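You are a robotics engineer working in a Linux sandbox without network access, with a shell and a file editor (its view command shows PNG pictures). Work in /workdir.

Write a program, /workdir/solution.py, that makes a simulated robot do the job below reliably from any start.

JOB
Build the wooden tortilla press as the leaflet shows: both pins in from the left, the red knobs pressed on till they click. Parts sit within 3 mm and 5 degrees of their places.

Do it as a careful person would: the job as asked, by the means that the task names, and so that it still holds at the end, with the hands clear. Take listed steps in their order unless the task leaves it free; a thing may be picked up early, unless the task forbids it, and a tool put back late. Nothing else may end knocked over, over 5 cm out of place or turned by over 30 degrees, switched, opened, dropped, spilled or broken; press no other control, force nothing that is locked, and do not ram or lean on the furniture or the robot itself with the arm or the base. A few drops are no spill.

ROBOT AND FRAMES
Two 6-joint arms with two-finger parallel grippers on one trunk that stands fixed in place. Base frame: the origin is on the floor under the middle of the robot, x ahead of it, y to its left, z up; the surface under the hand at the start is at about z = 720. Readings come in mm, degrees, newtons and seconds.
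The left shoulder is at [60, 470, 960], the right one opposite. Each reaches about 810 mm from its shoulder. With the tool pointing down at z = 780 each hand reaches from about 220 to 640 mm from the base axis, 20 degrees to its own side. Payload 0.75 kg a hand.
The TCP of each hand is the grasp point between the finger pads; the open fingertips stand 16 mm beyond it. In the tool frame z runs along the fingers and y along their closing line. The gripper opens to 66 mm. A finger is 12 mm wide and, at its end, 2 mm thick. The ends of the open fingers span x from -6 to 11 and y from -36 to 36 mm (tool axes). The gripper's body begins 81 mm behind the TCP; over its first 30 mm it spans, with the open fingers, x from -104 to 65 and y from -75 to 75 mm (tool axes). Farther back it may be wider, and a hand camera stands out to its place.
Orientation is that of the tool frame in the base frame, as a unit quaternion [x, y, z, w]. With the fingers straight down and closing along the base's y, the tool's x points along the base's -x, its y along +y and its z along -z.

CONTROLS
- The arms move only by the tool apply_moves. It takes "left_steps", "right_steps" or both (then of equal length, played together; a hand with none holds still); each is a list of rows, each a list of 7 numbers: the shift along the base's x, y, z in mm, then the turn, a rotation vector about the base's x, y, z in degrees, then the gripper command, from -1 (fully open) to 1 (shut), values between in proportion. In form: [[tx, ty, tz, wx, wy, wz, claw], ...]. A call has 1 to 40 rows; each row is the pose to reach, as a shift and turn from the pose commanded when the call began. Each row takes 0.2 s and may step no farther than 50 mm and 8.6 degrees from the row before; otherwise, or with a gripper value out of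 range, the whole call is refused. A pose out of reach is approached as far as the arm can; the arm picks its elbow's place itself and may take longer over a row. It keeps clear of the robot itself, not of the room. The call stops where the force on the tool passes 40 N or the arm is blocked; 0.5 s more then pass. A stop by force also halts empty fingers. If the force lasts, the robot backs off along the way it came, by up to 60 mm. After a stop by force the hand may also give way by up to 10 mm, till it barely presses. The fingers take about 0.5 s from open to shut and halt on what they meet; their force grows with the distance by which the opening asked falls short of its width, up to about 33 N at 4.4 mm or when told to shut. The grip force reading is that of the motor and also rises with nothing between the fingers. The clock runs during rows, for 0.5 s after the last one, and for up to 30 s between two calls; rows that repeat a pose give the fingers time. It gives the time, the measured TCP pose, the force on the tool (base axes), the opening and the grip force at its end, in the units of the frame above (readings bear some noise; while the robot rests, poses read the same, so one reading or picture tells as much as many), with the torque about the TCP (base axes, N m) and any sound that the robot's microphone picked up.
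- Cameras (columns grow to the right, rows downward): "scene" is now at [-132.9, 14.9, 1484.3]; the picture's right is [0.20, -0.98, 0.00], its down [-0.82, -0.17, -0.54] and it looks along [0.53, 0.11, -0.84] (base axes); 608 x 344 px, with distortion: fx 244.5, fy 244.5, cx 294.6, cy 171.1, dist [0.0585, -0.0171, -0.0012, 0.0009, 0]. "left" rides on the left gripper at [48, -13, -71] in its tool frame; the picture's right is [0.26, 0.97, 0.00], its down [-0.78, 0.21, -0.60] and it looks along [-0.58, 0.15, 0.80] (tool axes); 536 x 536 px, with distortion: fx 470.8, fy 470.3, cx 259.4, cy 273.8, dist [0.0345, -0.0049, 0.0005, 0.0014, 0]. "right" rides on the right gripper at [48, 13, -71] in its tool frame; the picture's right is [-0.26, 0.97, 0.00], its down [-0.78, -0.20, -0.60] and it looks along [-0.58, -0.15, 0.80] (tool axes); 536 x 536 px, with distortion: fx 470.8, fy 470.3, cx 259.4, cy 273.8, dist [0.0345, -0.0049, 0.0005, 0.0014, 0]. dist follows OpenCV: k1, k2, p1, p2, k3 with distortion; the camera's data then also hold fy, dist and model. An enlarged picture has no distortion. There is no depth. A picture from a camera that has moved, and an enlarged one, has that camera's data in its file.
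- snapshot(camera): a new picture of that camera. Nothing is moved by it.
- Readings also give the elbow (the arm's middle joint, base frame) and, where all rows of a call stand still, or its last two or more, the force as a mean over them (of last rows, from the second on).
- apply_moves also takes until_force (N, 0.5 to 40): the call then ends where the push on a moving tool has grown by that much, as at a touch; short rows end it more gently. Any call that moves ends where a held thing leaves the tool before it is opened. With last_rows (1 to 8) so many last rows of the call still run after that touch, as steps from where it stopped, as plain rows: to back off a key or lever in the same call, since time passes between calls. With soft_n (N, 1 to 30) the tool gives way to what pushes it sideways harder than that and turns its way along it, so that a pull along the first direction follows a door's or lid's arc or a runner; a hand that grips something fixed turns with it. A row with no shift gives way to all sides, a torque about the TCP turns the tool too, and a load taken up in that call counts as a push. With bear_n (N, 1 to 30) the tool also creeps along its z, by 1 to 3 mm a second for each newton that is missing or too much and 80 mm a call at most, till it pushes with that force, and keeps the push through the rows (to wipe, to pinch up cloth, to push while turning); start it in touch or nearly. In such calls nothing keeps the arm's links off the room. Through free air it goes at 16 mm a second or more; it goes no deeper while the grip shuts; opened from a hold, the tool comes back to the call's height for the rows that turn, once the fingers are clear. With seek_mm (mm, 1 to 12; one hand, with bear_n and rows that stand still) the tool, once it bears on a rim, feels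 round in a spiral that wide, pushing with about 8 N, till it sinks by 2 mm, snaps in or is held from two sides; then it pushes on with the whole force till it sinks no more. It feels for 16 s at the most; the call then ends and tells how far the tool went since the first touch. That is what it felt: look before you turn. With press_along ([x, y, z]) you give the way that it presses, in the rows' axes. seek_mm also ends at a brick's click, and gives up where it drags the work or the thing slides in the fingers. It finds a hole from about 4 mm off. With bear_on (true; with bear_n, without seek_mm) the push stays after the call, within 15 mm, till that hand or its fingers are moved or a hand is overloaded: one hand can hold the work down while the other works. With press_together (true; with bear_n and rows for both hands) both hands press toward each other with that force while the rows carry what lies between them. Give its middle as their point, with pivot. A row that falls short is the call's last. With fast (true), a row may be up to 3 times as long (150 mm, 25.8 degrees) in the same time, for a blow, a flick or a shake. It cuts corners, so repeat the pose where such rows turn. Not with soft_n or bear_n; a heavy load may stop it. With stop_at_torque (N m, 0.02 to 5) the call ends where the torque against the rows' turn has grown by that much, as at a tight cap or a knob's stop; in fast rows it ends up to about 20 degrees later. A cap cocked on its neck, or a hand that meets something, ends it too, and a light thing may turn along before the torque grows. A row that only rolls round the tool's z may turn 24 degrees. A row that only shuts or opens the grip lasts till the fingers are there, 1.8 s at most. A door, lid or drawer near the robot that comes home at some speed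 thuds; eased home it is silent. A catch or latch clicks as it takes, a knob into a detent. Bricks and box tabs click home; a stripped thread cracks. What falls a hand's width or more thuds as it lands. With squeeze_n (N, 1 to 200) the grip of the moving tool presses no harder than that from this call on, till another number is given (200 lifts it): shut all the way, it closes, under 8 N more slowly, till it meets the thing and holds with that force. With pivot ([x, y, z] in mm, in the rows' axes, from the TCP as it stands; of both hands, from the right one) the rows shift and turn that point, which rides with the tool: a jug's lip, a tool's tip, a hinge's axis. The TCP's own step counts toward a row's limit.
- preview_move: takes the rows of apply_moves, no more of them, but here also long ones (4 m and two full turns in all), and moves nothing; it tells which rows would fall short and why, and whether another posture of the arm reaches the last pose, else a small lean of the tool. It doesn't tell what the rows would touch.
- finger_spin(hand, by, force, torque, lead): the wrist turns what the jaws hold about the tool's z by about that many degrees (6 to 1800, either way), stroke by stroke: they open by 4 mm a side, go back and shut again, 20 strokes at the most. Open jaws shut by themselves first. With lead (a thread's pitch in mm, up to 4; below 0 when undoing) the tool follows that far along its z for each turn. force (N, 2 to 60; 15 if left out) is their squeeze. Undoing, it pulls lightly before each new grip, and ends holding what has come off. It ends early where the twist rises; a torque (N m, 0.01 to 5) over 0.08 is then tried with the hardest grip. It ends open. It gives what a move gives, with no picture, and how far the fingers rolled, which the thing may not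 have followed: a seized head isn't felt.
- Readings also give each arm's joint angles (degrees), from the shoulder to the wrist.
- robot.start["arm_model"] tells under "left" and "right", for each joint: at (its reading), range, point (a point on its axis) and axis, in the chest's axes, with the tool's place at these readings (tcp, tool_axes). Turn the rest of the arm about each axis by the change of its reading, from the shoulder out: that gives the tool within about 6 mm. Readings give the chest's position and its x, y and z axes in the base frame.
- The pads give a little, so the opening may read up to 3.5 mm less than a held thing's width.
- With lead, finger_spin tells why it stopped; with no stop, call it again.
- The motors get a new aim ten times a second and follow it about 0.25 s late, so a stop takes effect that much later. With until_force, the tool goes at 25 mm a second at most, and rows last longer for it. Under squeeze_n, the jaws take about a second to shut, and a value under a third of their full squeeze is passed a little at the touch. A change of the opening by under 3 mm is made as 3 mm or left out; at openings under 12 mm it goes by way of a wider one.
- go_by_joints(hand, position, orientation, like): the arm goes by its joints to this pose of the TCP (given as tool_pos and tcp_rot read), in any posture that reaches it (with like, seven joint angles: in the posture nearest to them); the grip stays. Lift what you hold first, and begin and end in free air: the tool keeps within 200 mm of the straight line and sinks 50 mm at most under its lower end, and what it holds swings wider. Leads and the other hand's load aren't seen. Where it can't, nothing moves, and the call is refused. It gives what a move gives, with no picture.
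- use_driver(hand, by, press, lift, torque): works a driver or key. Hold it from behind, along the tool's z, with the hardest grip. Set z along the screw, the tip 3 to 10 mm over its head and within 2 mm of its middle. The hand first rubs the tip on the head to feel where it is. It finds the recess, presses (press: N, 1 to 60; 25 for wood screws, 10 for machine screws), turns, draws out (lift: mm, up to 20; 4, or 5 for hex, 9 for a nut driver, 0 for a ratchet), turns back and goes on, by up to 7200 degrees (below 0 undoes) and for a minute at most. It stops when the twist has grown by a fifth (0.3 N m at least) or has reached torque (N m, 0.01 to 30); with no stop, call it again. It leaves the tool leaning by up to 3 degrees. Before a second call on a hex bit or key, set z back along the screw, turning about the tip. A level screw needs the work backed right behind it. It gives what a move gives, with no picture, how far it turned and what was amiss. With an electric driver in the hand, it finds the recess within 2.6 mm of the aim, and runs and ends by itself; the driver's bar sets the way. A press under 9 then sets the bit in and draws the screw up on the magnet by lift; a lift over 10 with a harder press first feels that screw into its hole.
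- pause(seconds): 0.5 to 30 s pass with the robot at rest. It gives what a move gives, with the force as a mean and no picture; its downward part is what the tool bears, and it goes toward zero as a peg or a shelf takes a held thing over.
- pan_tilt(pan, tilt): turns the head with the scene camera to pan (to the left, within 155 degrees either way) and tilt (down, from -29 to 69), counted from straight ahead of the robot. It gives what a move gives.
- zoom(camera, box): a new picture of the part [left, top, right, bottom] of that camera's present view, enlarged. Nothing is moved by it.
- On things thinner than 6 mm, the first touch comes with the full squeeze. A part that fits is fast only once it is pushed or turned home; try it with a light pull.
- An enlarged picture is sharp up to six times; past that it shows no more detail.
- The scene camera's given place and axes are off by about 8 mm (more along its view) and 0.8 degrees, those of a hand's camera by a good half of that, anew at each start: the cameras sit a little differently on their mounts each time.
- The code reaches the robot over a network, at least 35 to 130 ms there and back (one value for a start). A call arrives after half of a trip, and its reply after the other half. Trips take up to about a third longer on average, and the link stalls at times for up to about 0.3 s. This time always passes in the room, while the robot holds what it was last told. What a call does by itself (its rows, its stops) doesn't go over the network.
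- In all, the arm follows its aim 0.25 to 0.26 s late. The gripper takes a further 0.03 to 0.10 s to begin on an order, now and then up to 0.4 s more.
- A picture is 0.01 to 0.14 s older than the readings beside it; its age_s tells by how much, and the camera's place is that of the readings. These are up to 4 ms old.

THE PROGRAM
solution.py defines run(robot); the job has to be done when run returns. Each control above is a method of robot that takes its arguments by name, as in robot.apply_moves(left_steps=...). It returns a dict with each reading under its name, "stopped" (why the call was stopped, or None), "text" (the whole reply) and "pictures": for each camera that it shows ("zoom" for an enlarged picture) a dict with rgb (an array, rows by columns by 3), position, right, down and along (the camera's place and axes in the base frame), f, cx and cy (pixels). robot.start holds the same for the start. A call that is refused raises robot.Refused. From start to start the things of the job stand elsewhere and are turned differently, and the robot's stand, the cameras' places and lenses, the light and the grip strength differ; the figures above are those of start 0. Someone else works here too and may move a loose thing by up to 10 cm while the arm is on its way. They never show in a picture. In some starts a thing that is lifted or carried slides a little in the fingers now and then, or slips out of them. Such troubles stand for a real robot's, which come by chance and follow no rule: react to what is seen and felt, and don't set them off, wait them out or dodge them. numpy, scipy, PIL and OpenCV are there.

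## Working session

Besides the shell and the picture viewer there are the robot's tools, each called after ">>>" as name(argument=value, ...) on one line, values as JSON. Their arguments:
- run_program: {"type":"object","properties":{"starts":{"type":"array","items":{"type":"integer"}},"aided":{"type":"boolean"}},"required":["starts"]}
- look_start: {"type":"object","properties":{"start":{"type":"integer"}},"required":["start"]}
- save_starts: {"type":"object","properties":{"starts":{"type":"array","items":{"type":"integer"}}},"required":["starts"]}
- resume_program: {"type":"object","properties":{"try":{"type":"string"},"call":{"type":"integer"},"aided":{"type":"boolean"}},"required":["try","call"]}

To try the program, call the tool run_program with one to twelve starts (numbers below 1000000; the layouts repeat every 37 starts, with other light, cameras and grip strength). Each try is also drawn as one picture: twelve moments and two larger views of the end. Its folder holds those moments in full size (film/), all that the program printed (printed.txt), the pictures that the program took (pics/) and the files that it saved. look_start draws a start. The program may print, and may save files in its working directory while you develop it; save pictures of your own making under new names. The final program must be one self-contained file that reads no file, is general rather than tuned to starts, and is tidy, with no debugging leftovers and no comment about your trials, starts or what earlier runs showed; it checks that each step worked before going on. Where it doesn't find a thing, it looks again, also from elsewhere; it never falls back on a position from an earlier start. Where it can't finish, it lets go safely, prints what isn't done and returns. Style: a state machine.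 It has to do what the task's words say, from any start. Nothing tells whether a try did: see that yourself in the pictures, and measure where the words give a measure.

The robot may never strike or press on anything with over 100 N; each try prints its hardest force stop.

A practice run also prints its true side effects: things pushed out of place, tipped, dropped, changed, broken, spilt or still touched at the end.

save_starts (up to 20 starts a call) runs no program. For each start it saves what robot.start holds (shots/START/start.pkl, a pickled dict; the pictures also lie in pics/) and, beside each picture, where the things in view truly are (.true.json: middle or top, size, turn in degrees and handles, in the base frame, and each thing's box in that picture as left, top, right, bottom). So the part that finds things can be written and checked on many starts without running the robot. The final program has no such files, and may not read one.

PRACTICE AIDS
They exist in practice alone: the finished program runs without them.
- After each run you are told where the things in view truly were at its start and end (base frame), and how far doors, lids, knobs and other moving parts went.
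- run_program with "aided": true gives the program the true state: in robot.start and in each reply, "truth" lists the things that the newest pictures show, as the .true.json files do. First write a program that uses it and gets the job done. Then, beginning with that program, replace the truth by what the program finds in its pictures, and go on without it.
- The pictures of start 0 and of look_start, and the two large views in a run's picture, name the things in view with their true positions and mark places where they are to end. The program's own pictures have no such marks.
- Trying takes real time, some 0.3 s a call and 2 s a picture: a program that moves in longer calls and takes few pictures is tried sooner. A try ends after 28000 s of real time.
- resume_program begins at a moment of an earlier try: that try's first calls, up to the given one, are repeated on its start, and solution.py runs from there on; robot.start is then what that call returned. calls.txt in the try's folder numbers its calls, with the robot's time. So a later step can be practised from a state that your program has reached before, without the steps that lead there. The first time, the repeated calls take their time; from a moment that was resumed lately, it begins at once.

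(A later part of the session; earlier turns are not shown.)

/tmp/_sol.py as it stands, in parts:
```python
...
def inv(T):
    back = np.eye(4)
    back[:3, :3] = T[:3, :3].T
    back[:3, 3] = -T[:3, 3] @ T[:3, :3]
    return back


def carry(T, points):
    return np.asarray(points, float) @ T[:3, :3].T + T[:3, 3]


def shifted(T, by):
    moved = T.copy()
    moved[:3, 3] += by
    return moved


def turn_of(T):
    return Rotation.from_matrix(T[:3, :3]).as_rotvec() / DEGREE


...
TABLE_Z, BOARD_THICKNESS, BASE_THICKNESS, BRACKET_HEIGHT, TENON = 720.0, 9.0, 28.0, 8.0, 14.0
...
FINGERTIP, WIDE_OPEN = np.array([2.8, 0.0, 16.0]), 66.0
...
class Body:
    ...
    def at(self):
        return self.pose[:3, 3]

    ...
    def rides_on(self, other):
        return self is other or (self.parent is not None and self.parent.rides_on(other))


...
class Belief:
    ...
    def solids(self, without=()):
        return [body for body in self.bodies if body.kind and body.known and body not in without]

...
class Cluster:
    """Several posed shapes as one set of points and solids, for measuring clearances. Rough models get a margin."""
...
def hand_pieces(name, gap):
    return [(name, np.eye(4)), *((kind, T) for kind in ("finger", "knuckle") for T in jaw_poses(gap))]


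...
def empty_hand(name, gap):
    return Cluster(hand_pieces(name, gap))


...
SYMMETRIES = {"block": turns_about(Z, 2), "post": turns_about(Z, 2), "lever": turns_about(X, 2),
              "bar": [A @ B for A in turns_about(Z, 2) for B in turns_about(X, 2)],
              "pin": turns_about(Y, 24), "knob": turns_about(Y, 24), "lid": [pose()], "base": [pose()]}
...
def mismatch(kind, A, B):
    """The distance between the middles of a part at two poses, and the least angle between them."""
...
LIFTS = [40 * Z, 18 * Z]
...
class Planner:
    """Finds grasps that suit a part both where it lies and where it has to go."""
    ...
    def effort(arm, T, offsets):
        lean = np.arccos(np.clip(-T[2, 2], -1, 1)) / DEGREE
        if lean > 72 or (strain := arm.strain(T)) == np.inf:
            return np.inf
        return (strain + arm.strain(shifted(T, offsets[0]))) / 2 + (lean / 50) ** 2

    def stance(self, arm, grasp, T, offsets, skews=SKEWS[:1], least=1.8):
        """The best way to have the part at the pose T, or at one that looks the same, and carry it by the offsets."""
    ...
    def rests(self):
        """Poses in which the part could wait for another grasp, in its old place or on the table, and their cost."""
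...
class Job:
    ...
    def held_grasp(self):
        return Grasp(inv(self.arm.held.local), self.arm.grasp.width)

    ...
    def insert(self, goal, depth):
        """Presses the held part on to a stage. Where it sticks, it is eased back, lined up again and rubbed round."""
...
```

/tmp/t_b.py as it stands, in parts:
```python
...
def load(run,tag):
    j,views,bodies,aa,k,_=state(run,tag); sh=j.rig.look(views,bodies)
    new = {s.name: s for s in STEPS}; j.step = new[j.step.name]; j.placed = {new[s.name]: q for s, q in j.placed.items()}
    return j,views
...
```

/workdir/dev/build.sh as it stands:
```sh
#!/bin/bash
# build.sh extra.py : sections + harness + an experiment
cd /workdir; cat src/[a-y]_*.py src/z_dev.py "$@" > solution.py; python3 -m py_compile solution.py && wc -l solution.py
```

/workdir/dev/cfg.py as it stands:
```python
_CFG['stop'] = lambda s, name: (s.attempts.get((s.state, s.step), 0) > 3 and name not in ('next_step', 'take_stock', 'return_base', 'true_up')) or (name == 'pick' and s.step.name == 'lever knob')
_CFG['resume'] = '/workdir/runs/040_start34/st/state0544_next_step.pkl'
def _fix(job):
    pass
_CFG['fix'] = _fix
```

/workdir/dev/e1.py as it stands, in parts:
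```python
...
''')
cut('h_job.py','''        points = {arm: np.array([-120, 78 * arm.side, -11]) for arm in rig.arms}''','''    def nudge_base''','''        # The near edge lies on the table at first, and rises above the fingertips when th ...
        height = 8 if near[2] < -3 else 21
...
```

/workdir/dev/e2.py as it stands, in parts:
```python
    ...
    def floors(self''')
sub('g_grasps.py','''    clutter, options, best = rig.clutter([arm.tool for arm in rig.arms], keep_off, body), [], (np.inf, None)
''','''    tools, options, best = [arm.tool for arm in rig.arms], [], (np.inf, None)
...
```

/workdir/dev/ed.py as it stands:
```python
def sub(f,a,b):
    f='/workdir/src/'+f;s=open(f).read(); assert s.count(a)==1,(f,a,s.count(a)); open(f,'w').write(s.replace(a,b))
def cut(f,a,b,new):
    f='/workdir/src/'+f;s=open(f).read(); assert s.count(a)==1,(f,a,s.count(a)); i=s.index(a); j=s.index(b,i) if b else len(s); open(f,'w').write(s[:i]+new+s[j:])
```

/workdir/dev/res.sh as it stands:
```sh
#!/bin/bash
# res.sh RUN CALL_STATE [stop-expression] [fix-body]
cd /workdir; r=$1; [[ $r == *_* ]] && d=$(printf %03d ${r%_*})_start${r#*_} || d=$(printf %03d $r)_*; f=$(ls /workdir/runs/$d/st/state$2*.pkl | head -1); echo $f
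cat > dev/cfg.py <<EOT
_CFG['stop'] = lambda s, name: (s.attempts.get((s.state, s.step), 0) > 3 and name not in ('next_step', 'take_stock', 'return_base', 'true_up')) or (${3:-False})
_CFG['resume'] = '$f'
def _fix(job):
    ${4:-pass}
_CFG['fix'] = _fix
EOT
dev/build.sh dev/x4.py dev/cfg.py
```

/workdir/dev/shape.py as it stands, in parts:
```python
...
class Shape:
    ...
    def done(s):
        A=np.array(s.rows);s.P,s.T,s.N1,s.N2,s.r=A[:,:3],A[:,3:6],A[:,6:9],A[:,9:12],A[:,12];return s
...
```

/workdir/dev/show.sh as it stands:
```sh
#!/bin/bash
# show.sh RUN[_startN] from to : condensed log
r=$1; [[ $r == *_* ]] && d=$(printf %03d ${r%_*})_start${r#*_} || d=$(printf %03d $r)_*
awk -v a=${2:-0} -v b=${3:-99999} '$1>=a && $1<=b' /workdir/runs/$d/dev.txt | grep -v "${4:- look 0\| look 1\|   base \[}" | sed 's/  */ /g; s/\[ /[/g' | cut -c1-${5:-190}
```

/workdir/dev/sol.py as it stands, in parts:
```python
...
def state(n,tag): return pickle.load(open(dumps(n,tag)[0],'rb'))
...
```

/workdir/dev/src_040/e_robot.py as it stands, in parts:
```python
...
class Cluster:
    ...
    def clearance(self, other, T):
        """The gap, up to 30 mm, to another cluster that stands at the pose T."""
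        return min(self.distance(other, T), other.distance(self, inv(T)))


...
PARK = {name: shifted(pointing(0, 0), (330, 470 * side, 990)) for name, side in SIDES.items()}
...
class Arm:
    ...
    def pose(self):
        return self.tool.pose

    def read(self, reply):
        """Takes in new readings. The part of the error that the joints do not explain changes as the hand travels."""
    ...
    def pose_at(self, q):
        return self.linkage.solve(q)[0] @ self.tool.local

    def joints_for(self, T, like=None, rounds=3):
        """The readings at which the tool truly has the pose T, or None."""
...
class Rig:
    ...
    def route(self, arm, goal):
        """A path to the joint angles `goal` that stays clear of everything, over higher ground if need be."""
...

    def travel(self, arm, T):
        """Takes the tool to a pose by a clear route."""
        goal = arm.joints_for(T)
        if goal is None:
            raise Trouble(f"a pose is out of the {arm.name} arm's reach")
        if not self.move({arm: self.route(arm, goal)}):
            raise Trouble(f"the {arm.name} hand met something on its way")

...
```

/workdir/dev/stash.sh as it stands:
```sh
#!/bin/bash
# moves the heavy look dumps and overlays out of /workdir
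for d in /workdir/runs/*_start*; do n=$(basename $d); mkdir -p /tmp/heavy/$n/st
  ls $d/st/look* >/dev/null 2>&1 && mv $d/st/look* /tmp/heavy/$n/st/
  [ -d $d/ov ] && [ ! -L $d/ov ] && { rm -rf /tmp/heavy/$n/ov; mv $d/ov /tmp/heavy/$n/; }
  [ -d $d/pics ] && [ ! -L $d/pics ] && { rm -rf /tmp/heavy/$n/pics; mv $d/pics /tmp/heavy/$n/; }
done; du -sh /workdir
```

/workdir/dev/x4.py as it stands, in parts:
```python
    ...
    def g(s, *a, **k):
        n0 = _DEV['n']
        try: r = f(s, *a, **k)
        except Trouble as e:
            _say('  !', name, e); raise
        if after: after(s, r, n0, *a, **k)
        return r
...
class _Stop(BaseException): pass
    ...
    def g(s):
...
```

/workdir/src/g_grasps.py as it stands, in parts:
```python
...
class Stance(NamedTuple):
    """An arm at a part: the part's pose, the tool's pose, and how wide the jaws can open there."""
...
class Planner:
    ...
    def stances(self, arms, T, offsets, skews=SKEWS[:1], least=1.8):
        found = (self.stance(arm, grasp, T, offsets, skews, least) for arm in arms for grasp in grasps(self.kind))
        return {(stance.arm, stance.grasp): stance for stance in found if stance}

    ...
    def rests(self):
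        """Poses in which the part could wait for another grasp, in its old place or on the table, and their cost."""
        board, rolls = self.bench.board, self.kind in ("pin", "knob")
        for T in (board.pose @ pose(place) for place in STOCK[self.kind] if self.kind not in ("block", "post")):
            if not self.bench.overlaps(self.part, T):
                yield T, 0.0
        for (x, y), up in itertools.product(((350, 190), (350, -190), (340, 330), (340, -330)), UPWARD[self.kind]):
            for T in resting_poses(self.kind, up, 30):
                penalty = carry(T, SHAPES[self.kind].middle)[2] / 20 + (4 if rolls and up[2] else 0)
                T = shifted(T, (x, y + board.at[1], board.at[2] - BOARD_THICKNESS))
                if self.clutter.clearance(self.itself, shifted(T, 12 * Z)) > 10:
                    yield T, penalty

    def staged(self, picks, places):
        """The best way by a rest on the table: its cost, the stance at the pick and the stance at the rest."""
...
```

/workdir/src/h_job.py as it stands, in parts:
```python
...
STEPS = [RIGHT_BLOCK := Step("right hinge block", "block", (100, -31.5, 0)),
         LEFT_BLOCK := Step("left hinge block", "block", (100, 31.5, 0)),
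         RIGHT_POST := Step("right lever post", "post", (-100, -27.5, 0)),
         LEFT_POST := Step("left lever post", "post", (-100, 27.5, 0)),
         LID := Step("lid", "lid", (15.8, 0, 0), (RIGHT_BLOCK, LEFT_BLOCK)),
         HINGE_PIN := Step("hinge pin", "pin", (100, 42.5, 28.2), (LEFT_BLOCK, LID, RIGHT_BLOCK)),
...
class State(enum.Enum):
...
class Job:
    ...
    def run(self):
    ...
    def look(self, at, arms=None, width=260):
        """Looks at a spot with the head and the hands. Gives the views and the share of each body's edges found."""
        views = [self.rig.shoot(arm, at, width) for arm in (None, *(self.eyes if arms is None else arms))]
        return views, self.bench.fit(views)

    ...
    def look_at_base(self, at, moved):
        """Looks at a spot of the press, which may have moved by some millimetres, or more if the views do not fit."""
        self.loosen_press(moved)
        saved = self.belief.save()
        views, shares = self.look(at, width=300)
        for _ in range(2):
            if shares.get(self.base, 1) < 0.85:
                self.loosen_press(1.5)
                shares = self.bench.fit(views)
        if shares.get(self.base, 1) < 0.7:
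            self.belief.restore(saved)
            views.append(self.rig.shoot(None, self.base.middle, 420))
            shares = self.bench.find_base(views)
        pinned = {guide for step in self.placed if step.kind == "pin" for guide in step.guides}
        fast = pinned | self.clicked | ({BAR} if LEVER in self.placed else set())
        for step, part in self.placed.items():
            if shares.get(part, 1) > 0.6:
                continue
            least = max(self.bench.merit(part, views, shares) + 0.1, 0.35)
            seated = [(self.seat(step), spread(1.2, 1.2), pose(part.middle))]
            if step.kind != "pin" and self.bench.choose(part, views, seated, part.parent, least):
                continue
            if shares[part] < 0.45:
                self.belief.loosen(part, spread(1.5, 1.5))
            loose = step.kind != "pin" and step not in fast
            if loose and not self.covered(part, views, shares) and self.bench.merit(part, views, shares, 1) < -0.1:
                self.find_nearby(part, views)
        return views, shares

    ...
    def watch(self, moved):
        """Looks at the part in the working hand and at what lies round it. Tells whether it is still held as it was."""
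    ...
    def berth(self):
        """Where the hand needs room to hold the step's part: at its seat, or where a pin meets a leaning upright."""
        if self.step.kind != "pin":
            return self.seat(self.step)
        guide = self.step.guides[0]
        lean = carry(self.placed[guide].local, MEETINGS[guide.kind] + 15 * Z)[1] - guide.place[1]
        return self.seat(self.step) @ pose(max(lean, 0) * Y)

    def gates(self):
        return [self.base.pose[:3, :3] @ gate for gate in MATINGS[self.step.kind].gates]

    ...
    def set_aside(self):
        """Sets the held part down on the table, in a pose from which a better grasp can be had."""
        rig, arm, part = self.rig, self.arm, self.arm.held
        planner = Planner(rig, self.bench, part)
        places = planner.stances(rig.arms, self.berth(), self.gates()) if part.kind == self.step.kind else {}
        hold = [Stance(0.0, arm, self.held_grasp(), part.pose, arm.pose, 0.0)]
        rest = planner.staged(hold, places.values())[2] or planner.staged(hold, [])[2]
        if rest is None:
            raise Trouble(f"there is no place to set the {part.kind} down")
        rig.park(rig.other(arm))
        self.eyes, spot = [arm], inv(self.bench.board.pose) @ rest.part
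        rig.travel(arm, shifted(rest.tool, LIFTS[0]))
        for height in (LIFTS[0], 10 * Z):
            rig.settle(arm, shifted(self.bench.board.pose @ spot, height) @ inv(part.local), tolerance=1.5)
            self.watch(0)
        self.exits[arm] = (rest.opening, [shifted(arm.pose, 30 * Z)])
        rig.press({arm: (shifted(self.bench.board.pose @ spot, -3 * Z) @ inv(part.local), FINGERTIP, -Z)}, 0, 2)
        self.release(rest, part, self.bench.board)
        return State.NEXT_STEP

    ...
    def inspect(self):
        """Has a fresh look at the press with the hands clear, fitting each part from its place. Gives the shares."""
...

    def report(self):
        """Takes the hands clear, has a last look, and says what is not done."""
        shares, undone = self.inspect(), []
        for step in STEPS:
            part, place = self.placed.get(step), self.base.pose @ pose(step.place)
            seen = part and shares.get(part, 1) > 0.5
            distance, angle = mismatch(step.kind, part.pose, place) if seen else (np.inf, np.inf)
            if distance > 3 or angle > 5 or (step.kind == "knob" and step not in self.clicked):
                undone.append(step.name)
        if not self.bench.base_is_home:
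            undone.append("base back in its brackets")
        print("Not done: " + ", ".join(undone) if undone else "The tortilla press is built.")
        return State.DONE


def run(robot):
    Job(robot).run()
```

```bash
cd /workdir; dev/stash.sh >/dev/null; dev/show.sh 41_34 544 590 "   base \[" 200 | head -60; ls /tmp/heavy/041_start34/ov | head -20 | tr '\n' ' '
```

```text
 544 0 ===== next_step lever pin 1 cpu 3
 544 0 placed pressure bar [-11.3 -0.7 45.9] [-1.4 -0. 0.9] misfit [0.4 1.2 1.7]
 544 0 ===== pick lever 1 cpu 3
 545 0 look 0545_001 board 0.90 base 0.88 lid 0.89 knob 0.78 knob 0.88 post 0.97 post 0.86 block 0.94 block 1.00 bar 0.86 pin 0.76 | l 0.0/0.0 r 0.0/0.0 cpu 0.5
 546 858 travel l [262.2 35.9 983.1] miss 5.3 0.7 q [62. 21. 72. 8. 82. 26.]
 548 858 look 0548_002 board 0.85 base 0.85 lid 0.89 knob 0.72 knob 0.81 post 0.93 post 0.79 block 0.94 block 0.95 bar 0.77 pin 0.81 pin 0.72 finger 0.86 finger 0.95 | l 1.0/0.5 r 0.1/0.0 cpu 1.0
 548 858 plan lever [251. -38.2 787.7] right cost 0.8+12.6 z [0.5, -0.02, -0.87] open 38 tip [70. 0. -8.]
 549 893 travel l [328.3 468.9 974.8] miss 1.8 0.2 q [1. -15. 118. -1. 76. -4.]
 550 900 travel r [296.1 -38.3 844.8] miss 2.8 0.1 q [73. 29. 93. -36. 56. 94.]
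 552 900 look 0552_003 board 0.90 base 0.91 lid 0.88 lever 0.79 knob 0.85 knob 0.97 post 0.97 post 0.89 block 0.98 block 0.71 bar 0.82 pin 0.97 finger 0.97 finger 0.80 | l 0.2/0.0 r 0.7/0.7 cpu 0.7
 553 902 settle r 1 calls miss [-0.2 -0.7 1.5] ang 0.6 F [-3.6 -14.5 1.6]
 556 906 settle r 2 calls miss [0.3 -0.9 0.4] ang 0.3 F [-3.7 -14.5 1.7]
 557 908 grip r 0 -> 23.1
 558 910 ===== mate lever 1 cpu 40
 560 910 look 0560_004 board 0.90 base 0.90 lid 0.96 lever 0.94 post 0.99 post 0.60 | l 0.0/0.0 r 0.1/0.0 cpu 0.2
 560 910 watch True nose [-112.7 -3.7 -34.7] ang 23.1 sd [3.7 0.6 6. 0.7 2.2 0.4] F [-0.6 -1.3 -11.1] gap 23.1
 560 910 ===== set_aside lever 1 cpu 41
 560 910 TROUBLE there is no place to set the lever down
 560 910 ===== take_stock lever 1 cpu 43
 561 919 travel r [328.4 -470.8 981.6] miss 7.8 1.7 q [-1. -17. 120. 0. 75. 0.]
 562 919 look 0562_005 board 0.91 | l 0.0/0.0 r 0.0/0.0 cpu 0.2
 563 919 look 0563_006 board 0.23 base 0.14 lid 0.16 knob 0.79 knob 0.00 post 0.17 post 0.14 block 0.07 block 0.01 bar 0.17 pin 0.00 | l 0.0/0.0 r 0.0/0.0 cpu 0.4
 563 919 look 0563_007 board 0.24 base 0.15 lid 0.18 knob 0.78 knob 0.00 post 0.16 post 0.15 block 0.07 block 0.01 bar 0.21 pin 0.00 | l 0.0/0.0 r 0.0/0.0 cpu 0.3
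 563 919 look 0563_008 board 0.24 base 0.14 lid 0.17 knob 0.79 knob 0.00 post 0.19 post 0.13 block 0.11 block 0.01 bar 0.21 pin 0.00 | l 0.0/0.0 r 0.0/0.0 cpu 0.3
 564 919 look 0564_009 board 0.84 base 0.15 lid 0.19 knob 0.73 knob 0.00 post 0.20 post 0.14 block 0.09 block 0.01 bar 0.20 pin 0.00 | l 0.0/0.0 r 0.0/0.0 cpu 0.9
 564 919 look 0564_010 board 0.84 base 0.15 lid 0.20 knob 0.73 knob 0.00 post 0.19 post 0.13 block 0.09 block 0.00 bar 0.22 pin 0.00 | l 0.0/0.0 r 0.0/0.0 cpu 0.6
 564 919 look 0564_011 board 0.84 base 0.17 lid 0.22 knob 0.73 knob 0.14 post 0.17 post 0.21 block 0.22 block 0.00 bar 0.13 pin 0.08 | l 0.0/0.0 r 0.0/0.0 cpu 0.8
 564 919 look 0564_012 board 0.70 base 0.23 lid 0.24 knob 0.74 knob 0.45 post 0.12 post 0.25 block 0.39 block 0.19 bar 0.22 pin 0.23 | l 0.0/0.0 r 0.0/0.0 cpu 1.1
 564 919 look 0564_013 board 0.71 base 0.23 lid 0.23 knob 0.75 knob 0.08 post 0.19 post 0.58 block 0.12 block 0.23 bar 0.31 pin 0.16 | l 0.0/0.0 r 0.0/0.0 cpu 0.7
 564 919 look 0564_014 board 0.61 base 0.23 lid 0.23 knob 0.74 knob 0.21 post 0.03 post 0.24 block 0.20 block 0.30 bar 0.28 pin 0.18 | l 0.0/0.0 r 0.0/0.0 cpu 1.1
 564 919 look 0564_015 board 0.64 base 0.22 lid 0.23 knob 0.74 knob 0.10 post 0.26 post 0.30 block 0.13 block 0.35 bar 0.25 pin 0.13 | l 0.0/0.0 r 0.0/0.0 cpu 0.8
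 564 919 ! look_at_base the base is not to be seen
 564 919 TROUBLE the base is not to be seen
 564 919 ===== take_stock lever 2 cpu 54
 565 919 look 0565_016 board 0.92 | l 0.0/0.0 r 0.0/0.0 cpu 0.2
 566 919 look 0566_017 board 0.24 base 0.14 lid 0.17 knob 0.78 knob 0.00 post 0.17 post 0.13 block 0.11 block 0.01 bar 0.20 pin 0.00 | l 0.0/0.0 r 0.0/0.0 cpu 0.8
 566 919 look 0566_018 board 0.25 base 0.15 lid 0.18 knob 0.78 knob 0.01 post 0.25 post 0.12 block 0.09 block 0.01 bar 0.21 pin 0.00 | l 0.0/0.0 r 0.0/0.0 cpu 0.6
 566 919 look 0566_019 board 0.24 base 0.15 lid 0.18 knob 0.78 knob 0.01 post 0.26 post 0.11 block 0.08 block 0.01 bar 0.19 pin 0.01 | l 0.0/0.0 r 0.0/0.0 cpu 0.7
 567 919 look 0567_020 board 0.84 base 0.16 lid 0.22 knob 0.73 knob 0.00 post 0.23 post 0.14 block 0.08 block 0.01 bar 0.23 pin 0.00 | l 0.0/0.0 r 0.0/0.0 cpu 0.9
 567 919 look 0567_021 board 0.84 base 0.17 lid 0.18 knob 0.73 knob 0.00 post 0.24 post 0.12 block 0.12 block 0.01 bar 0.21 pin 0.00 | l 0.0/0.0 r 0.0/0.0 cpu 1.3
 567 919 look 0567_022 board 0.58 base 0.19 lid 0.18 knob 0.72 knob 0.10 post 0.38 post 0.20 block 0.12 block 0.01 bar 0.36 pin 0.10 | l 0.0/0.0 r 0.0/0.0 cpu 2.4
 567 919 look 0567_023 board 0.69 base 0.24 lid 0.25 knob 0.72 knob 0.35 post 0.25 post 0.25 block 0.35 block 0.18 bar 0.20 pin 0.22 | l 0.0/0.0 r 0.0/0.0 cpu 1.6
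 567 919 look 0567_024 board 0.79 base 0.21 lid 0.22 knob 0.73 knob 0.09 post 0.21 post 0.42 block 0.08 block 0.37 bar 0.25 pin 0.16 | l 0.0/0.0 r 0.0/0.0 cpu 1.0
 567 919 look 0567_025 board 0.54 base 0.24 lid 0.28 knob 0.72 knob 0.08 post 0.27 post 0.44 block 0.10 block 0.27 bar 0.25 pin 0.10 | l 0.0/0.0 r 0.0/0.0 cpu 1.3
 567 919 look 0567_026 board 0.55 base 0.25 lid 0.25 knob 0.72 knob 0.16 post 0.03 post 0.20 block 0.24 block 0.33 bar 0.24 pin 0.18 | l 0.0/0.0 r 0.0/0.0 cpu 1.7
 567 919 ! look_at_base the base is not to be seen
 567 919 TROUBLE the base is not to be seen
 567 919 ===== take_stock lever 3 cpu 70
 568 919 look 0568_027 board 0.91 | l 0.0/0.0 r 0.0/0.0 cpu 0.2
 569 919 look 0569_028 board 0.23 base 0.13 lid 0.16 knob 0.79 knob 0.01 post 0.18 post 0.12 block 0.12 block 0.00 bar 0.19 pin 0.01 | l 0.0/0.0 r 0.0/0.0 cpu 0.6
 569 919 look 0569_029 board 0.24 base 0.14 lid 0.19 knob 0.80 knob 0.00 post 0.20 post 0.11 block 0.07 block 0.01 bar 0.22 pin 0.00 | l 0.0/0.0 r 0.0/0.0 cpu 0.3
 569 919 look 0569_030 board 0.25 base 0.16 lid 0.18 knob 0.78 knob 0.00 post 0.27 post 0.11 block 0.05 block 0.01 bar 0.22 pin 0.00 | l 0.0/0.0 r 0.0/0.0 cpu 0.3
 570 919 look 0570_031 board 0.84 base 0.16 lid 0.21 knob 0.76 knob 0.01 post 0.24 post 0.13 block 0.10 block 0.01 bar 0.24 pin 0.01 | l 0.0/0.0 r 0.0/0.0 cpu 1.0
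 570 919 look 0570_032 board 0.84 base 0.16 lid 0.20 knob 0.76 knob 0.01 post 0.24 post 0.11 block 0.07 block 0.00 bar 0.20 pin 0.01 | l 0.0/0.0 r 0.0/0.0 cpu 1.3
 570 919 look 0570_033 board 0.72 base 0.18 lid 0.16 knob 0.75 knob 0.06 post 0.24 post 0.35 block 0.13 block 0.03 bar 0.21 pin 0.06 | l 0.0/0.0 r 0.0/0.0 cpu 1.5
 570 919 look 0570_034 board 0.54 base 0.25 lid 0.26 knob 0.76 knob 0.22 post 0.22 post 0.23 block 0.29 block 0.24 bar 0.20 pin 0.25 | l 0.0/0.0 r 0.0/0.0 cpu 1.8
 570 919 look 0570_035 board 0.79 base 0.21 lid 0.22 knob 0.76 knob 0.07 post 0.15 post 0.42 block 0.08 block 0.34 bar 0.24 pin 0.14 | l 0.0/0.0 r 0.0/0.0 cpu 1.0
 570 919 look 0570_036 board 0.76 base 0.23 lid 0.24 knob 0.76 knob 0.17 post 0.02 post 0.18 block 0.18 block 0.44 bar 0.19 pin 0.23 | l 0.0/0.0 r 0.0/0.0 cpu 1.3
 570 919 look 0570_037 board 0.54 base 0.23 lid 0.27 knob 0.76 knob 0.07 post 0.24 post 0.40 block 0.11 block 0.28 bar 0.25 pin 0.07 | l 0.0/0.0 r 0.0/0.0 cpu 1.2
 570 919 ! look_at_base the base is not to be seen
0545_001.jpg 0548_002.jpg 0552_003.jpg 0560_004.jpg 0562_005.jpg 0563_006.jpg 0563_007.jpg 0563_008.jpg 0564_009.jpg 0564_010.jpg 0564_011.jpg 0564_012.jpg 0564_013.jpg 0564_014.jpg 0564_015.jpg 0565_016.jpg 0566_017.jpg 0566_018.jpg 0566_019.jpg 0567_020.jpg 
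```

View /workdir/runs/041_start34/film.png

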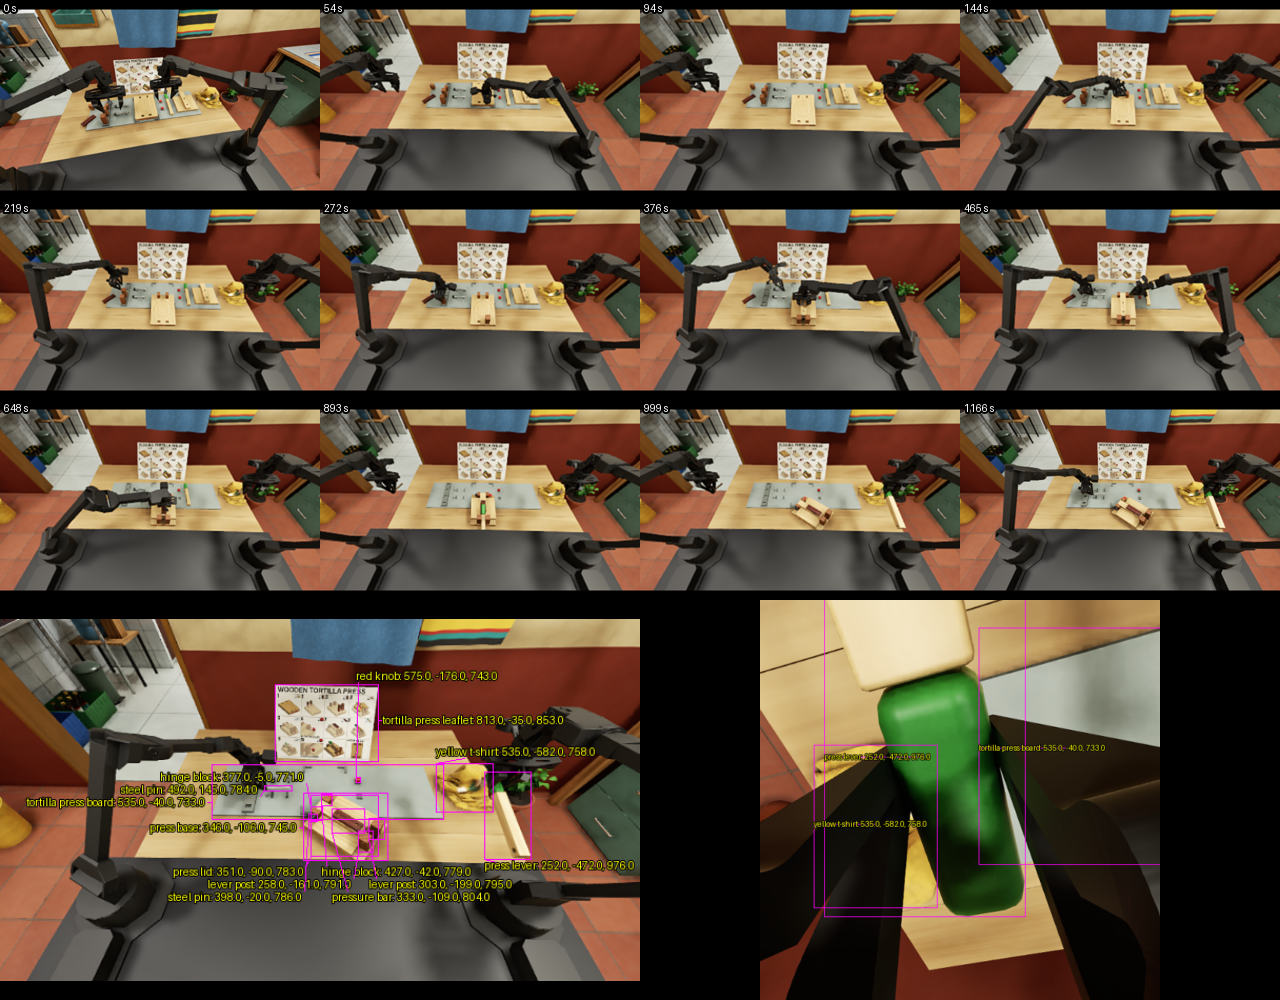

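```bash
cd /workdir/dev; sed -n 1,60p ../src/e_robot.py; sed -n 95,192p ../src/e_robot.py; cat > /tmp/t_c.py <<'E'
import sys; sys.path.insert(0,'/workdir/dev')
import types; m=types.ModuleType('sol'); sys.modules['sol']=m; exec(open('/workdir/dev/sol.py').read(),m.__dict__); globals().update(m.__dict__)
j=state('41_34','0560_take_stock'); arm=j.rig.right; p=arm.held; rig=j.rig
print('lever',p.at,turn_of(p.pose),'tip in lever',carry(inv(p.local),FINGERTIP),inv(p.local)[:3,2])
goal=arm.joints_for(PARK['right'])
hand, clutter = arm.hand(), rig.clutter([arm.tool])
path=rig.route(arm,goal)
for a,b in list(zip([arm.q]+path,path))[:8]:
    for T in (arm.pose_at((a + b) / 2), arm.pose_at(b)): print(T[:3,3],'%.1f'%clutter.clearance(hand,T))
print('start',arm.pose[:3,3],clutter.clearance(hand,arm.pose))
E
python3 /tmp/t_c.py
```

```text
# ------------------------------------------------------------------------------------------------ clearance

MARGINS = {"knuckle": 3, "left": 7, "right": 7, "forearm": 10, "leaflet": 15, "shirt": 10, "platform": 2}


class Cluster:
    """Several posed shapes as one set of points and solids, for measuring clearances. Rough models get a margin."""

    def __init__(self, pieces):
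        solids = [np.c_[normals @ T[:3, :3].T, -bounds - MARGINS.get(kind, 0) - normals @ T[:3, :3].T @ T[:3, 3]]
                  for kind, T in pieces for normals, bounds, *_ in SHAPES[kind].solids]
        planes = np.array([np.resize(solid, (max(map(len, solids)), 4)) for solid in solids], np.float32)
        self.normals, self.offsets = planes[..., :3].transpose(1, 0, 2), planes[..., 3].T[..., None]
        self.points = np.vstack([carry(T, SHAPES[kind].skin) for kind, T in pieces]).astype(np.float32)
        self.margins = np.concatenate([np.full(len(SHAPES[kind].skin), MARGINS.get(kind, 0), np.float32)
                                       for kind, _ in pieces])
        self.low, self.high = self.points.min(axis=0) - 45, self.points.max(axis=0) + 45

    def distance(self, other, T):
        points = carry(T, other.points).astype(np.float32)
        close = np.all((points > self.low) & (points < self.high), axis=1)
        if not close.any():
            return 30.0
        points, margins = points[close], other.margins[close]
        middle, half = (points.max(axis=0) + points.min(axis=0)) / 2, np.ptp(points, axis=0) / 2
        near = (self.normals @ middle - np.abs(self.normals) @ half + self.offsets[..., 0]).max(axis=0) < 40
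        gaps = (self.normals[:, near] @ points.T + self.offsets[:, near]).max(axis=0) - margins
        return float(gaps.min(initial=30.0))

    def clearance(self, other, T):
        """The gap, up to 30 mm, to another cluster that stands at the pose T."""
        return min(self.distance(other, T), other.distance(self, inv(T)))


# ------------------------------------------------------------------------------------------------ the robot

class Trouble(Exception):
    """A step has gone wrong in a way that a fresh look and another attempt may mend."""


WANDER = spread(0.8, 0.3)
PARK = {name: shifted(pointing(0, 0), (330, 470 * side, 990)) for name, side in SIDES.items()}


def reported_pose(reply, name):
    T = pose(reply[name + "_tool_pos"])
    T[:3, :3] = Rotation.from_quat(reply[name + "_tcp_rot"]).as_matrix()
    return T


def jaw_poses(gap):
    return [pose(gap / 2 * Y), np.diag([1.0, -1, 1, 1]) @ pose(gap / 2 * Y)]


def hand_pieces(name, gap):
    return [(name, np.eye(4)), *((kind, T) for kind in ("finger", "knuckle") for T in jaw_poses(gap))]


@functools.cache
    @property
    def pose(self):
        return self.tool.pose

    def read(self, reply):
        """Takes in new readings. The part of the error that the joints do not explain changes as the hand travels."""
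        angles, reported = np.delete(reply[self.name + "_joint angles"], 2), reported_pose(reply, self.name)
        rounded, weights = forward(self.side, angles), np.array([0.6, 0.6, 0.6, 0.7, 0.7, 0.7])
        miss = np.r_[reported[:3, 3] - rounded[:3, 3], turn_of(reported @ inv(rounded))] * weights
        J = jacobian(self.side, angles, reported[:3, 3]) * weights[:, None]
        before, self.linkage.q = self.pose, angles + np.linalg.solve(J.T @ J + np.eye(6), J.T @ miss)
        distance, angle = apart(before, self.pose)
        if distance + angle > 0.5:
            self.belief.fade(self.tool, np.exp(-(distance + 3 * angle + 4) / 500), WANDER)
            self.unsettle((distance + 3 * angle) / 400)
        self.gap, self.force = reply[self.name + "_finger_gap"], np.array(reply[self.name + "_contact_force"])
        for finger, T in zip(self.fingers, jaw_poses(self.gap)):
            finger.local = T
        frames, _, tool = links(self.side, self.q)
        self.forearm.local = inv(tool) @ frames[3]

    def pose_at(self, q):
        return self.linkage.solve(q)[0] @ self.tool.local

    def joints_for(self, T, like=None, rounds=3):
        """The readings at which the tool truly has the pose T, or None."""
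        error = inv(forward(self.side, self.q)) @ self.pose
        for turn in range(rounds):
            q = inverse(self.side, T @ inv(error), like)
            if q is None:
                return None
            if turn < rounds - 1:
                error = inv(forward(self.side, q)) @ self.pose_at(q)
        return q if np.all((q > JOINT_LOW + 2) & (q < JOINT_HIGH - 2)) else None

    def strain(self, T):
        """How awkward a tool pose is: near full stretch, near a straight wrist or near a joint's limit."""
        q = self.joints_for(T, rounds=2) if T[2, 2] < 0 and wrist_reach(self.side, T) < 615 else None
        if q is None or q[2] < 31 or q[4] < 14:
            return np.inf
        margins = np.minimum(q - JOINT_LOW, JOINT_HIGH - q)
        if margins.min() < 4.5:
            return np.inf
        excess = np.clip([(66 - q[2]) / 15, (40 - q[4]) / 15, *(25 - margins) / 12], 0, None)
        return np.sum(excess**2) + (q[3] / 120) ** 2 + (q[5] / 150) ** 2

    def hand(self):
        """The gripper with its load, in the tool's axes."""
        load = [(self.held.kind, self.held.local)] if self.held else []
        return Cluster(hand_pieces(self.name, max(self.gap, self.opening)) + load)

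    def line(self, *poses, step=12.0):
        """Joint angles, one set a row, along straight lines through the poses."""
        path, here = [self.q], self.pose
        for T in poses:
            distance, angle = apart(here, T)
            count = int(max(distance / step, angle * 4 / step)) + 1
            for k in range(1, count + 1):
                path.append(self.joints_for(blend(here, T, k / count), path[-1]))
                if path[-1] is None:
                    raise Trouble(f"the {self.name} arm cannot reach along its line")
            here = T
        return path[1:]

    def swing(self, start, goal, step=32.0):
        """Joint angles, one set a row, of an even swing that starts and ends gently."""
        probes = [forward(self.side, start + share * (goal - start)) for share in np.linspace(0, 1, 7)]
        pace = max(max(distance / step, angle * 5 / step) for distance, angle in map(apart, probes, probes[1:]))
        count = int(7.5 * pace) + 1
        shares = np.arange(1, count + 1) / count
        return [start + (share - np.sin(2 * np.pi * share) / (9 * np.pi)) * (goal - start) for share in shares]

    def correction(self, T, nose, slack):
        """A short path that brings `nose`, a point in the tool's axes, to its place at the pose T.

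        The wrist's joints move in jerks, so they stay where they are unless they are off by more than `slack`.
        """
        goal = self.joints_for(T, self.q)
        if goal is None:
            raise Trouble(f"a pose is out of the {self.name} arm's reach")
        goal[3:] = np.where(np.abs(goal - self.q)[3:] > slack, goal[3:], self.q[3:])
        for _ in range(2):
            point = carry(self.pose_at(goal), nose)
            J = jacobian(self.side, goal, point)[:3, :3]
            goal[:3] += np.linalg.solve(J, carry(T, nose) - point)
        goal[:3] = np.where(np.abs(goal - self.q)[:3] * length(J.T) > 0.3, goal[:3], self.q[:3])
        count = int(apart(self.pose, self.pose_at(goal))[0] / 4) + 1
        return [self.q + (goal - self.q) * (k + 1) / count for k in range(count)]

    def circling(self, nose, way, radius):
        """A path that takes the nose round its place, across `way`, in a spiral that widens and narrows again."""
        steer = np.linalg.inv(jacobian(self.side, self.q, carry(self.pose, nose))[:3, :3])
        across = unit(np.cross(way, X if abs(way[0]) < 0.7 else Y))
        spiral = [carry(pose(turn=way * 36 * k), across) * min(k / 14, 1, (30 - k) / 5) for k in range(1, 31)]
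        return [self.q + np.r_[steer @ point * radius, 0, 0, 0] for point in spiral]

    def commands(self, path, nose=FINGERTIP, force=0 * Z, share=1.0):
        """The commanded poses for a path along which the nose exerts a force.
lever [247.48 -41.4  815.54] [ -2.28 -29.47   0.98] tip in lever [70.01  0.04 -8.15] [ 0. -0. -1.]
[313.43 -46.41 861.23] -11.3
[319.65 -53.75 864.28] -13.0
[325.76 -61.32 867.35] -13.9
[331.64 -68.98 870.38] -15.6
[337.48 -77.   873.48] -14.3
[343.07 -85.1  876.55] -9.6
[348.66 -93.66 879.72] -4.2
[ 353.98 -102.3   882.85] 0.2
[ 359.3  -111.49  886.11] 4.7
[ 364.32 -120.74  889.32] 8.8
[ 369.29 -130.59  892.67] 12.9
[ 373.94 -140.48  895.98] 12.0
[ 378.48 -151.    899.42] 17.0
[ 382.65 -161.53  902.8 ] 22.2
[ 386.65 -172.65  906.31] 26.6
[ 390.23 -183.77  909.75] 29.3
start [306.99 -39.18 858.15] -11.84832763671875
```

```bash
cd /workdir/dev; cat > /tmp/t_c.py <<'E'
import sys; sys.path.insert(0,'/workdir/dev')
import types; m=types.ModuleType('sol'); sys.modules['sol']=m; exec(open('/workdir/dev/sol.py').read(),m.__dict__); globals().update(m.__dict__)
j=state('41_34','0560_set_aside'); arm=j.rig.right; p=arm.held; rig=j.rig
for b in j.belief.solids():
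    if b.rides_on(arm.tool): continue
    for name,h in (('hand',Cluster(hand_pieces('right',arm.gap))),('lever',Cluster([('lever',p.local)]))):
        c=Cluster([(b.kind,b.pose)]).clearance(h,arm.pose)
        if c<15: print(b.kind,b.at,name,c)
pl=Planner(rig,j.bench,p); g=j.held_grasp()
for T,pen in pl.rests():
    for S in SYMMETRIES['lever']:
        tool=T@S@g.pose; e=pl.effort(arm,tool,LIFTS)
        if e<np.inf: print(T[:3,3],T[:3,0],pen,'%.1f'%e,'%.1f'%pl.clutter.clearance(empty_hand('right',38),tool),'%.1f'%pl.itself.clearance(empty_hand('right',38),g.pose), pl.stance(arm,g,T,LIFTS) is not None)
print(g.pose, g.width)
E
python3 /tmp/t_c.py | head -40
```

```text
platform [0. 0. 0.] lever -11.84832763671875
post [274.4  -11.09 749.14] lever 2.8859434127807617
post [275.27 -66.13 749.69] lever 1.0261688232421875
[[-1.    0.    0.   72.8 ]
 [ 0.    1.   -0.    0.04]
 [-0.   -0.   -1.    7.85]
 [ 0.    0.    0.    1.  ]] 24
```

```bash
cd /workdir/dev; grep -n '"platform"\|"board"\|"shirt"' -A3 ../src/b_shapes.py | head -50; cat > /tmp/t_c.py <<'E'
import sys; sys.path.insert(0,'/workdir/dev')
import types; m=types.ModuleType('sol'); sys.modules['sol']=m; exec(open('/workdir/dev/sol.py').read(),m.__dict__); globals().update(m.__dict__)
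j=state('41_34','0560_set_aside'); arm=j.rig.right; p=arm.held; rig=j.rig
pl=Planner(rig,j.bench,p); g=j.held_grasp()
for T,pen in pl.rests():
    print(T[:3,3],T[:3,0],T[:3,2],pen,[(round(pl.effort(arm,T@S@g.pose,LIFTS),1),(T@S@g.pose)[:3,2]) for S in SYMMETRIES['lever']])
E
python3 /tmp/t_c.py | head -40
```

```text
235:    "board": board_shape(), "base": base_shape(), "block": upright_shape(11, 44.2, BLOCK_HOLE, (11, 6)),
236-    "post": upright_shape(15, 80.2, POST_HOLE, (7, 10)), "lid": lid_shape(), "lever": lever_shape(), "bar": bar_shape(),
237-    "pin": pin_shape(), "knob": knob_shape(),
238-    "finger": Shape().wedge(finger_section(0), finger_section(50)), "knuckle": knuckle_shape(),
--
240:    "platform": Shape(15.0).box((-60, -620, 775), (180, 620, 838), without=[-X, -Z]),
241-    "screen": Shape().bulk((-400, -200, -100), (400, 8, 400)),
242:    "shirt": Shape(15.0).box((-110, -650, -9), (110, -450, 70)),
243-    "leaflet": Shape(12.0).wedge([(265, -190, 260), (275, -190, 260), (275, 190, 260), (265, 190, 260)],
244-                                 [(170, -190, -9), (370, -190, -9), (370, 190, -9), (170, 190, -9)])}.items()}
245-
[ 538.43 -233.85  739.5 ] [ 1.  0. -0.] [0. 0. 1.] 0.0 [(inf, array([-0., -0., -1.])), (inf, array([0., 0., 1.]))]
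[340.   291.09 729.66] [0. 1. 0.] [0. 0. 1.] 0.6 [(inf, array([ 0.,  0., -1.])), (inf, array([-0.,  0.,  1.]))]
[340.   291.09 729.66] [-0. -1.  0.] [0. 0. 1.] 0.6 [(inf, array([-0., -0., -1.])), (inf, array([ 0., -0.,  1.]))]
[340.   291.09 729.66] [0. 1. 0.] [ 1. -0.  0.] 0.6000000000009427 [(inf, array([-1.,  0., -0.])), (inf, array([1., 0., 0.]))]
[340.   291.09 729.66] [-0. -1.  0.] [-1.  0.  0.] 0.6000000000009427 [(inf, array([ 1., -0., -0.])), (inf, array([-1., -0.,  0.]))]
```

```bash
cd /workdir/dev; cat > /tmp/t_d.py <<'E'
import sys; sys.path.insert(0,'/workdir/dev')
import types; m=types.ModuleType('sol'); sys.modules['sol']=m; exec(open('/workdir/dev/sol.py').read(),m.__dict__); globals().update(m.__dict__)
import collections
out=collections.defaultdict(list)
for d in sorted(glob.glob('/workdir/runs/040_*')+glob.glob('/workdir/runs/037_*')):
    for f in sorted(glob.glob(d+'/st/state*_mate.pkl')):
        j=pickle.load(open(f,'rb')); arm=j.arm
        if not arm.held or j.attempts[j.state,j.step]>1: continue
        c=j.rig.clutter([arm.tool])
        a=c.clearance(Cluster([(arm.held.kind,arm.held.local)]),arm.pose); b=c.clearance(arm.hand(),arm.pose)
        out[arm.held.kind].append((a,b))
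        if a<5: print(f[-40:],arm.held.kind,a,b)
for k,v in out.items(): v=np.array(v); print(k,len(v),v.min(axis=0),np.median(v,axis=0))
E
python3 /tmp/t_d.py
```

```text
block 48 [14.91 11.5 ] [27.86 25.51]
post 46 [17.97 17.97] [28.31 26.47]
lid 23 [16.34 16.34] [22.58 22.58]
pin 45 [16.04 16.04] [22.97 22.97]
knob 43 [24.15 16.59] [30. 30.]
bar 23 [22.86 22.86] [30. 30.]
lever 23 [29.32 29.32] [30. 30.]
```

```bash
cd /workdir/dev; python3 - <<'E'
from ed import *
sub('e_robot.py','''    def travel(self, arm, T):''','''    def work_free(self, arm):
        """Takes a hand with its load out of a tight place: straight up, or on a slant where something is overhead."""
        hand, clutter, poses = arm.hand(), self.clutter([arm.tool]), [arm.pose]
        steps = [20 * Z, *(carry(pose(turn=heading * Z), (16, 0, 10)) for heading in range(0, 360, 45))]
        while len(poses) < 10 and clutter.clearance(hand, poses[-1]) < 6:
            options = [T for step in steps if arm.joints_for(T := shifted(poses[-1], step)) is not None]
            poses.append(max(options, key=lambda T: clutter.clearance(hand, T) + T[2, 3] / 7, default=poses[-1]))
        if len(poses) > 1:
            self.follow(arm, *poses[1:], step=8)

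    def travel(self, arm, T):''')
sub('h_job.py','''        self.watch(0)
        stance = Planner''','''        self.watch(0)
        rig.work_free(arm)
        stance = Planner''')
sub('g_grasps.py','''T = shifted(T, (x, y + board.at[1], board.at[2] - BOARD_THICKNESS))''','''T = board.pose @ shifted(T, (x - board.at[0], y, -BOARD_THICKNESS))''')
sub('h_job.py','''        views, shares = self.look(at, width=300)
        for _ in range(2):''','''        views, shares = self.look(at, width=300)
        if self.state is State.LET_GO:
            return views, shares
        for _ in range(2):''')
cut('h_job.py','    def report(self):','def run(robot)','''    def report(self):
        """Takes the hands clear, has a last look, and says what is not done."""
        try:
            shares, undone = self.inspect(), []
        except Trouble as trouble:
            if self.attempts[self.state, self.step] < 3:
                raise
            shares, undone = {}, [f"the last check ({trouble})"]
        for step in STEPS:
            part, place = self.placed.get(step), self.base.pose @ pose(step.place)
            seen = part and shares.get(part, 1) > 0.5
            distance, angle = mismatch(step.kind, part.pose, place) if seen else (np.inf, np.inf)
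            if distance > 3 or angle > 5 or (step.kind == "knob" and step not in self.clicked):
                undone.append(step.name)
        if not self.bench.base_is_home:
            undone.append("base back in its brackets")
        print("Not done: " + ", ".join(undone) if undone else "The tortilla press is built.")
        return State.DONE


''')
E
cat > /tmp/t_c.py <<'E'
import sys; sys.path.insert(0,'/workdir/dev')
import types; m=types.ModuleType('sol'); sys.modules['sol']=m; exec(open('/workdir/dev/sol.py').read(),m.__dict__); globals().update(m.__dict__)
j=state('41_34','0560_set_aside'); arm=j.rig.right; p=arm.held; rig=j.rig
new = {s.name: s for s in STEPS}; j.step = new[j.step.name]; j.placed = {new[s.name]: q for s, q in j.placed.items()}
c=rig.clutter([arm.tool]); h=arm.hand()
def follow(arm,*poses,step):
    for T in poses: print(T[:3,3],c.clearance(h,T))
    arm.linkage.q=arm.joints_for(poses[-1])
rig.follow=follow; rig.work_free(arm)
pl=Planner(rig,j.bench,p); g=j.held_grasp()
for T,pen in pl.rests():
    print(T[:3,3],T[:3,0],T[:3,2],'%.1f'%pen,[round(pl.effort(arm,T@S@g.pose,LIFTS),1) for S in SYMMETRIES['lever']])
places=pl.stances(rig.arms,j.berth(),j.gates())
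hold=[Stance(0.0,arm,g,p.pose,arm.pose,0.0)]
cost,_,rest=pl.staged(hold,places.values()); print(cost,rest.part[:3,3],rest.tool[:3,3],rest.opening)
path=rig.route(arm,arm.joints_for(shifted(rest.tool,LIFTS[0])))
print([round(c.clearance(h,arm.pose_at(q))) for q in path])
E
python3 /tmp/t_c.py | head -40; python3 undef.py | grep -v "unused local"
```

```text
[322.99 -39.18 868.15] -11.690078735351562
[338.99 -39.18 878.15] -8.611190795898438
[354.99 -39.18 888.15] -0.13725852966308594
[354.99 -39.18 908.15] 0.7060918807983398
[354.99 -39.18 928.15] 6.9726715087890625
[ 538.43 -233.85  739.5 ] [ 1.  0. -0.] [0. 0. 1.] 0.0 [inf, inf]
[338.59 290.25 728.92] [-0.  1. -0.] [0. 0. 1.] 0.6 [inf, inf]
[338.59 290.25 728.92] [ 0. -1.  0.] [0. 0. 1.] 0.6 [inf, inf]
[338.59 290.25 728.92] [-0.  1. -0.] [ 1.  0. -0.] 0.6 [inf, inf]
[338.59 290.25 728.92] [ 0. -1.  0.] [-1. -0.  0.] 0.6 [inf, inf]
[ 341.44 -369.74  731.78] [-0.  1. -0.] [0. 0. 1.] 0.6 [np.float64(0.4), inf]
[ 341.44 -369.74  731.78] [ 0. -1.  0.] [0. 0. 1.] 0.6 [np.float64(1.2), inf]
[ 341.44 -369.74  731.78] [-0.  1. -0.] [ 1.  0. -0.] 0.6 [inf, inf]
[ 341.44 -369.74  731.78] [ 0. -1.  0.] [-1. -0.  0.] 0.6 [inf, inf]
4.356400925759672 [ 341.44 -369.74  731.78] [ 341.11 -296.9   739.32] 32
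[13, 19, 18, 20, 20, 21, 22, 27, 30, 30, 30, 30, 30, 30, 30, 30, 30, 30, 30, 30, 30, 30, 30, 30, 30]
longest line 120 lines 2763
```

```bash
cd /workdir; dev/res.sh 40_34 0544_next "(name == 'pick' and s.step.name == 'lever knob') or (name == 'take_stock' and s.attempts[s.state, s.step] > 2)"
```

```text
/workdir/runs/040_start34/st/state0544_next_step.pkl
2900 solution.py
```

>>> resume_program(try="040_start34", call=544)

```text
start 34: the program ran to its end; ended at 1118 s after 149 calls; force stops 0; side effects: none; picture: runs/042_start34/film.png
truly, at the start (base frame, mm): hinge block middle [584.0, 371.0, 758.0], turned -14.0 degrees; hinge block middle [569.0, 255.0, 758.0], turned -90.0 degrees; lever post middle [501.0, 255.0, 776.0], turned -90.0 degrees; lever post middle [435.0, 255.0, 776.0], turned -90.0 degrees; press lid middle [535.0, -370.0, 753.0], turned -90.0 degrees; pressure bar middle [479.0, 383.0, 736.0], turned 46.0 degrees; press lever middle [536.0, -235.0, 741.0], turned -90.0 degrees; steel pin middle [575.0, 144.0, 745.0], turned -2.0 degrees; steel pin middle [495.0, 144.0, 745.0], turned -2.0 degrees; red knob middle [575.0, -176.0, 743.0], turned -94.0 degrees; red knob middle [495.0, -176.0, 743.0], turned -93.0 degrees; press base middle [535.0, -40.0, 743.0], turned -90.0 degrees; tortilla press board middle [535.0, -40.0, 733.0], turned -90.0 degrees
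truly, at the end (base frame, mm): hinge block middle [469.0, -71.0, 788.0], turned -90.0 degrees; lever post middle [269.0, -66.0, 783.0], turned -91.0 degrees; lever post middle [269.0, -11.0, 783.0], turned -90.0 degrees; press lid middle [384.0, -40.0, 787.0], turned -90.0 degrees; pressure bar middle [356.0, -40.0, 805.0], turned 91.0 degrees; press lever middle [366.0, -40.0, 825.0], turned -91.0 degrees; steel pin middle [265.0, -36.0, 813.0], turned 180.0 degrees; red knob middle [575.0, -176.0, 743.0], turned -89.0 degrees; red knob middle [467.0, -92.0, 800.0], turned 0.0 degrees; press base middle [373.0, -39.0, 748.0], turned -90.0 degrees; tortilla press board middle [535.0, -40.0, 733.0], turned -90.0 degrees
```

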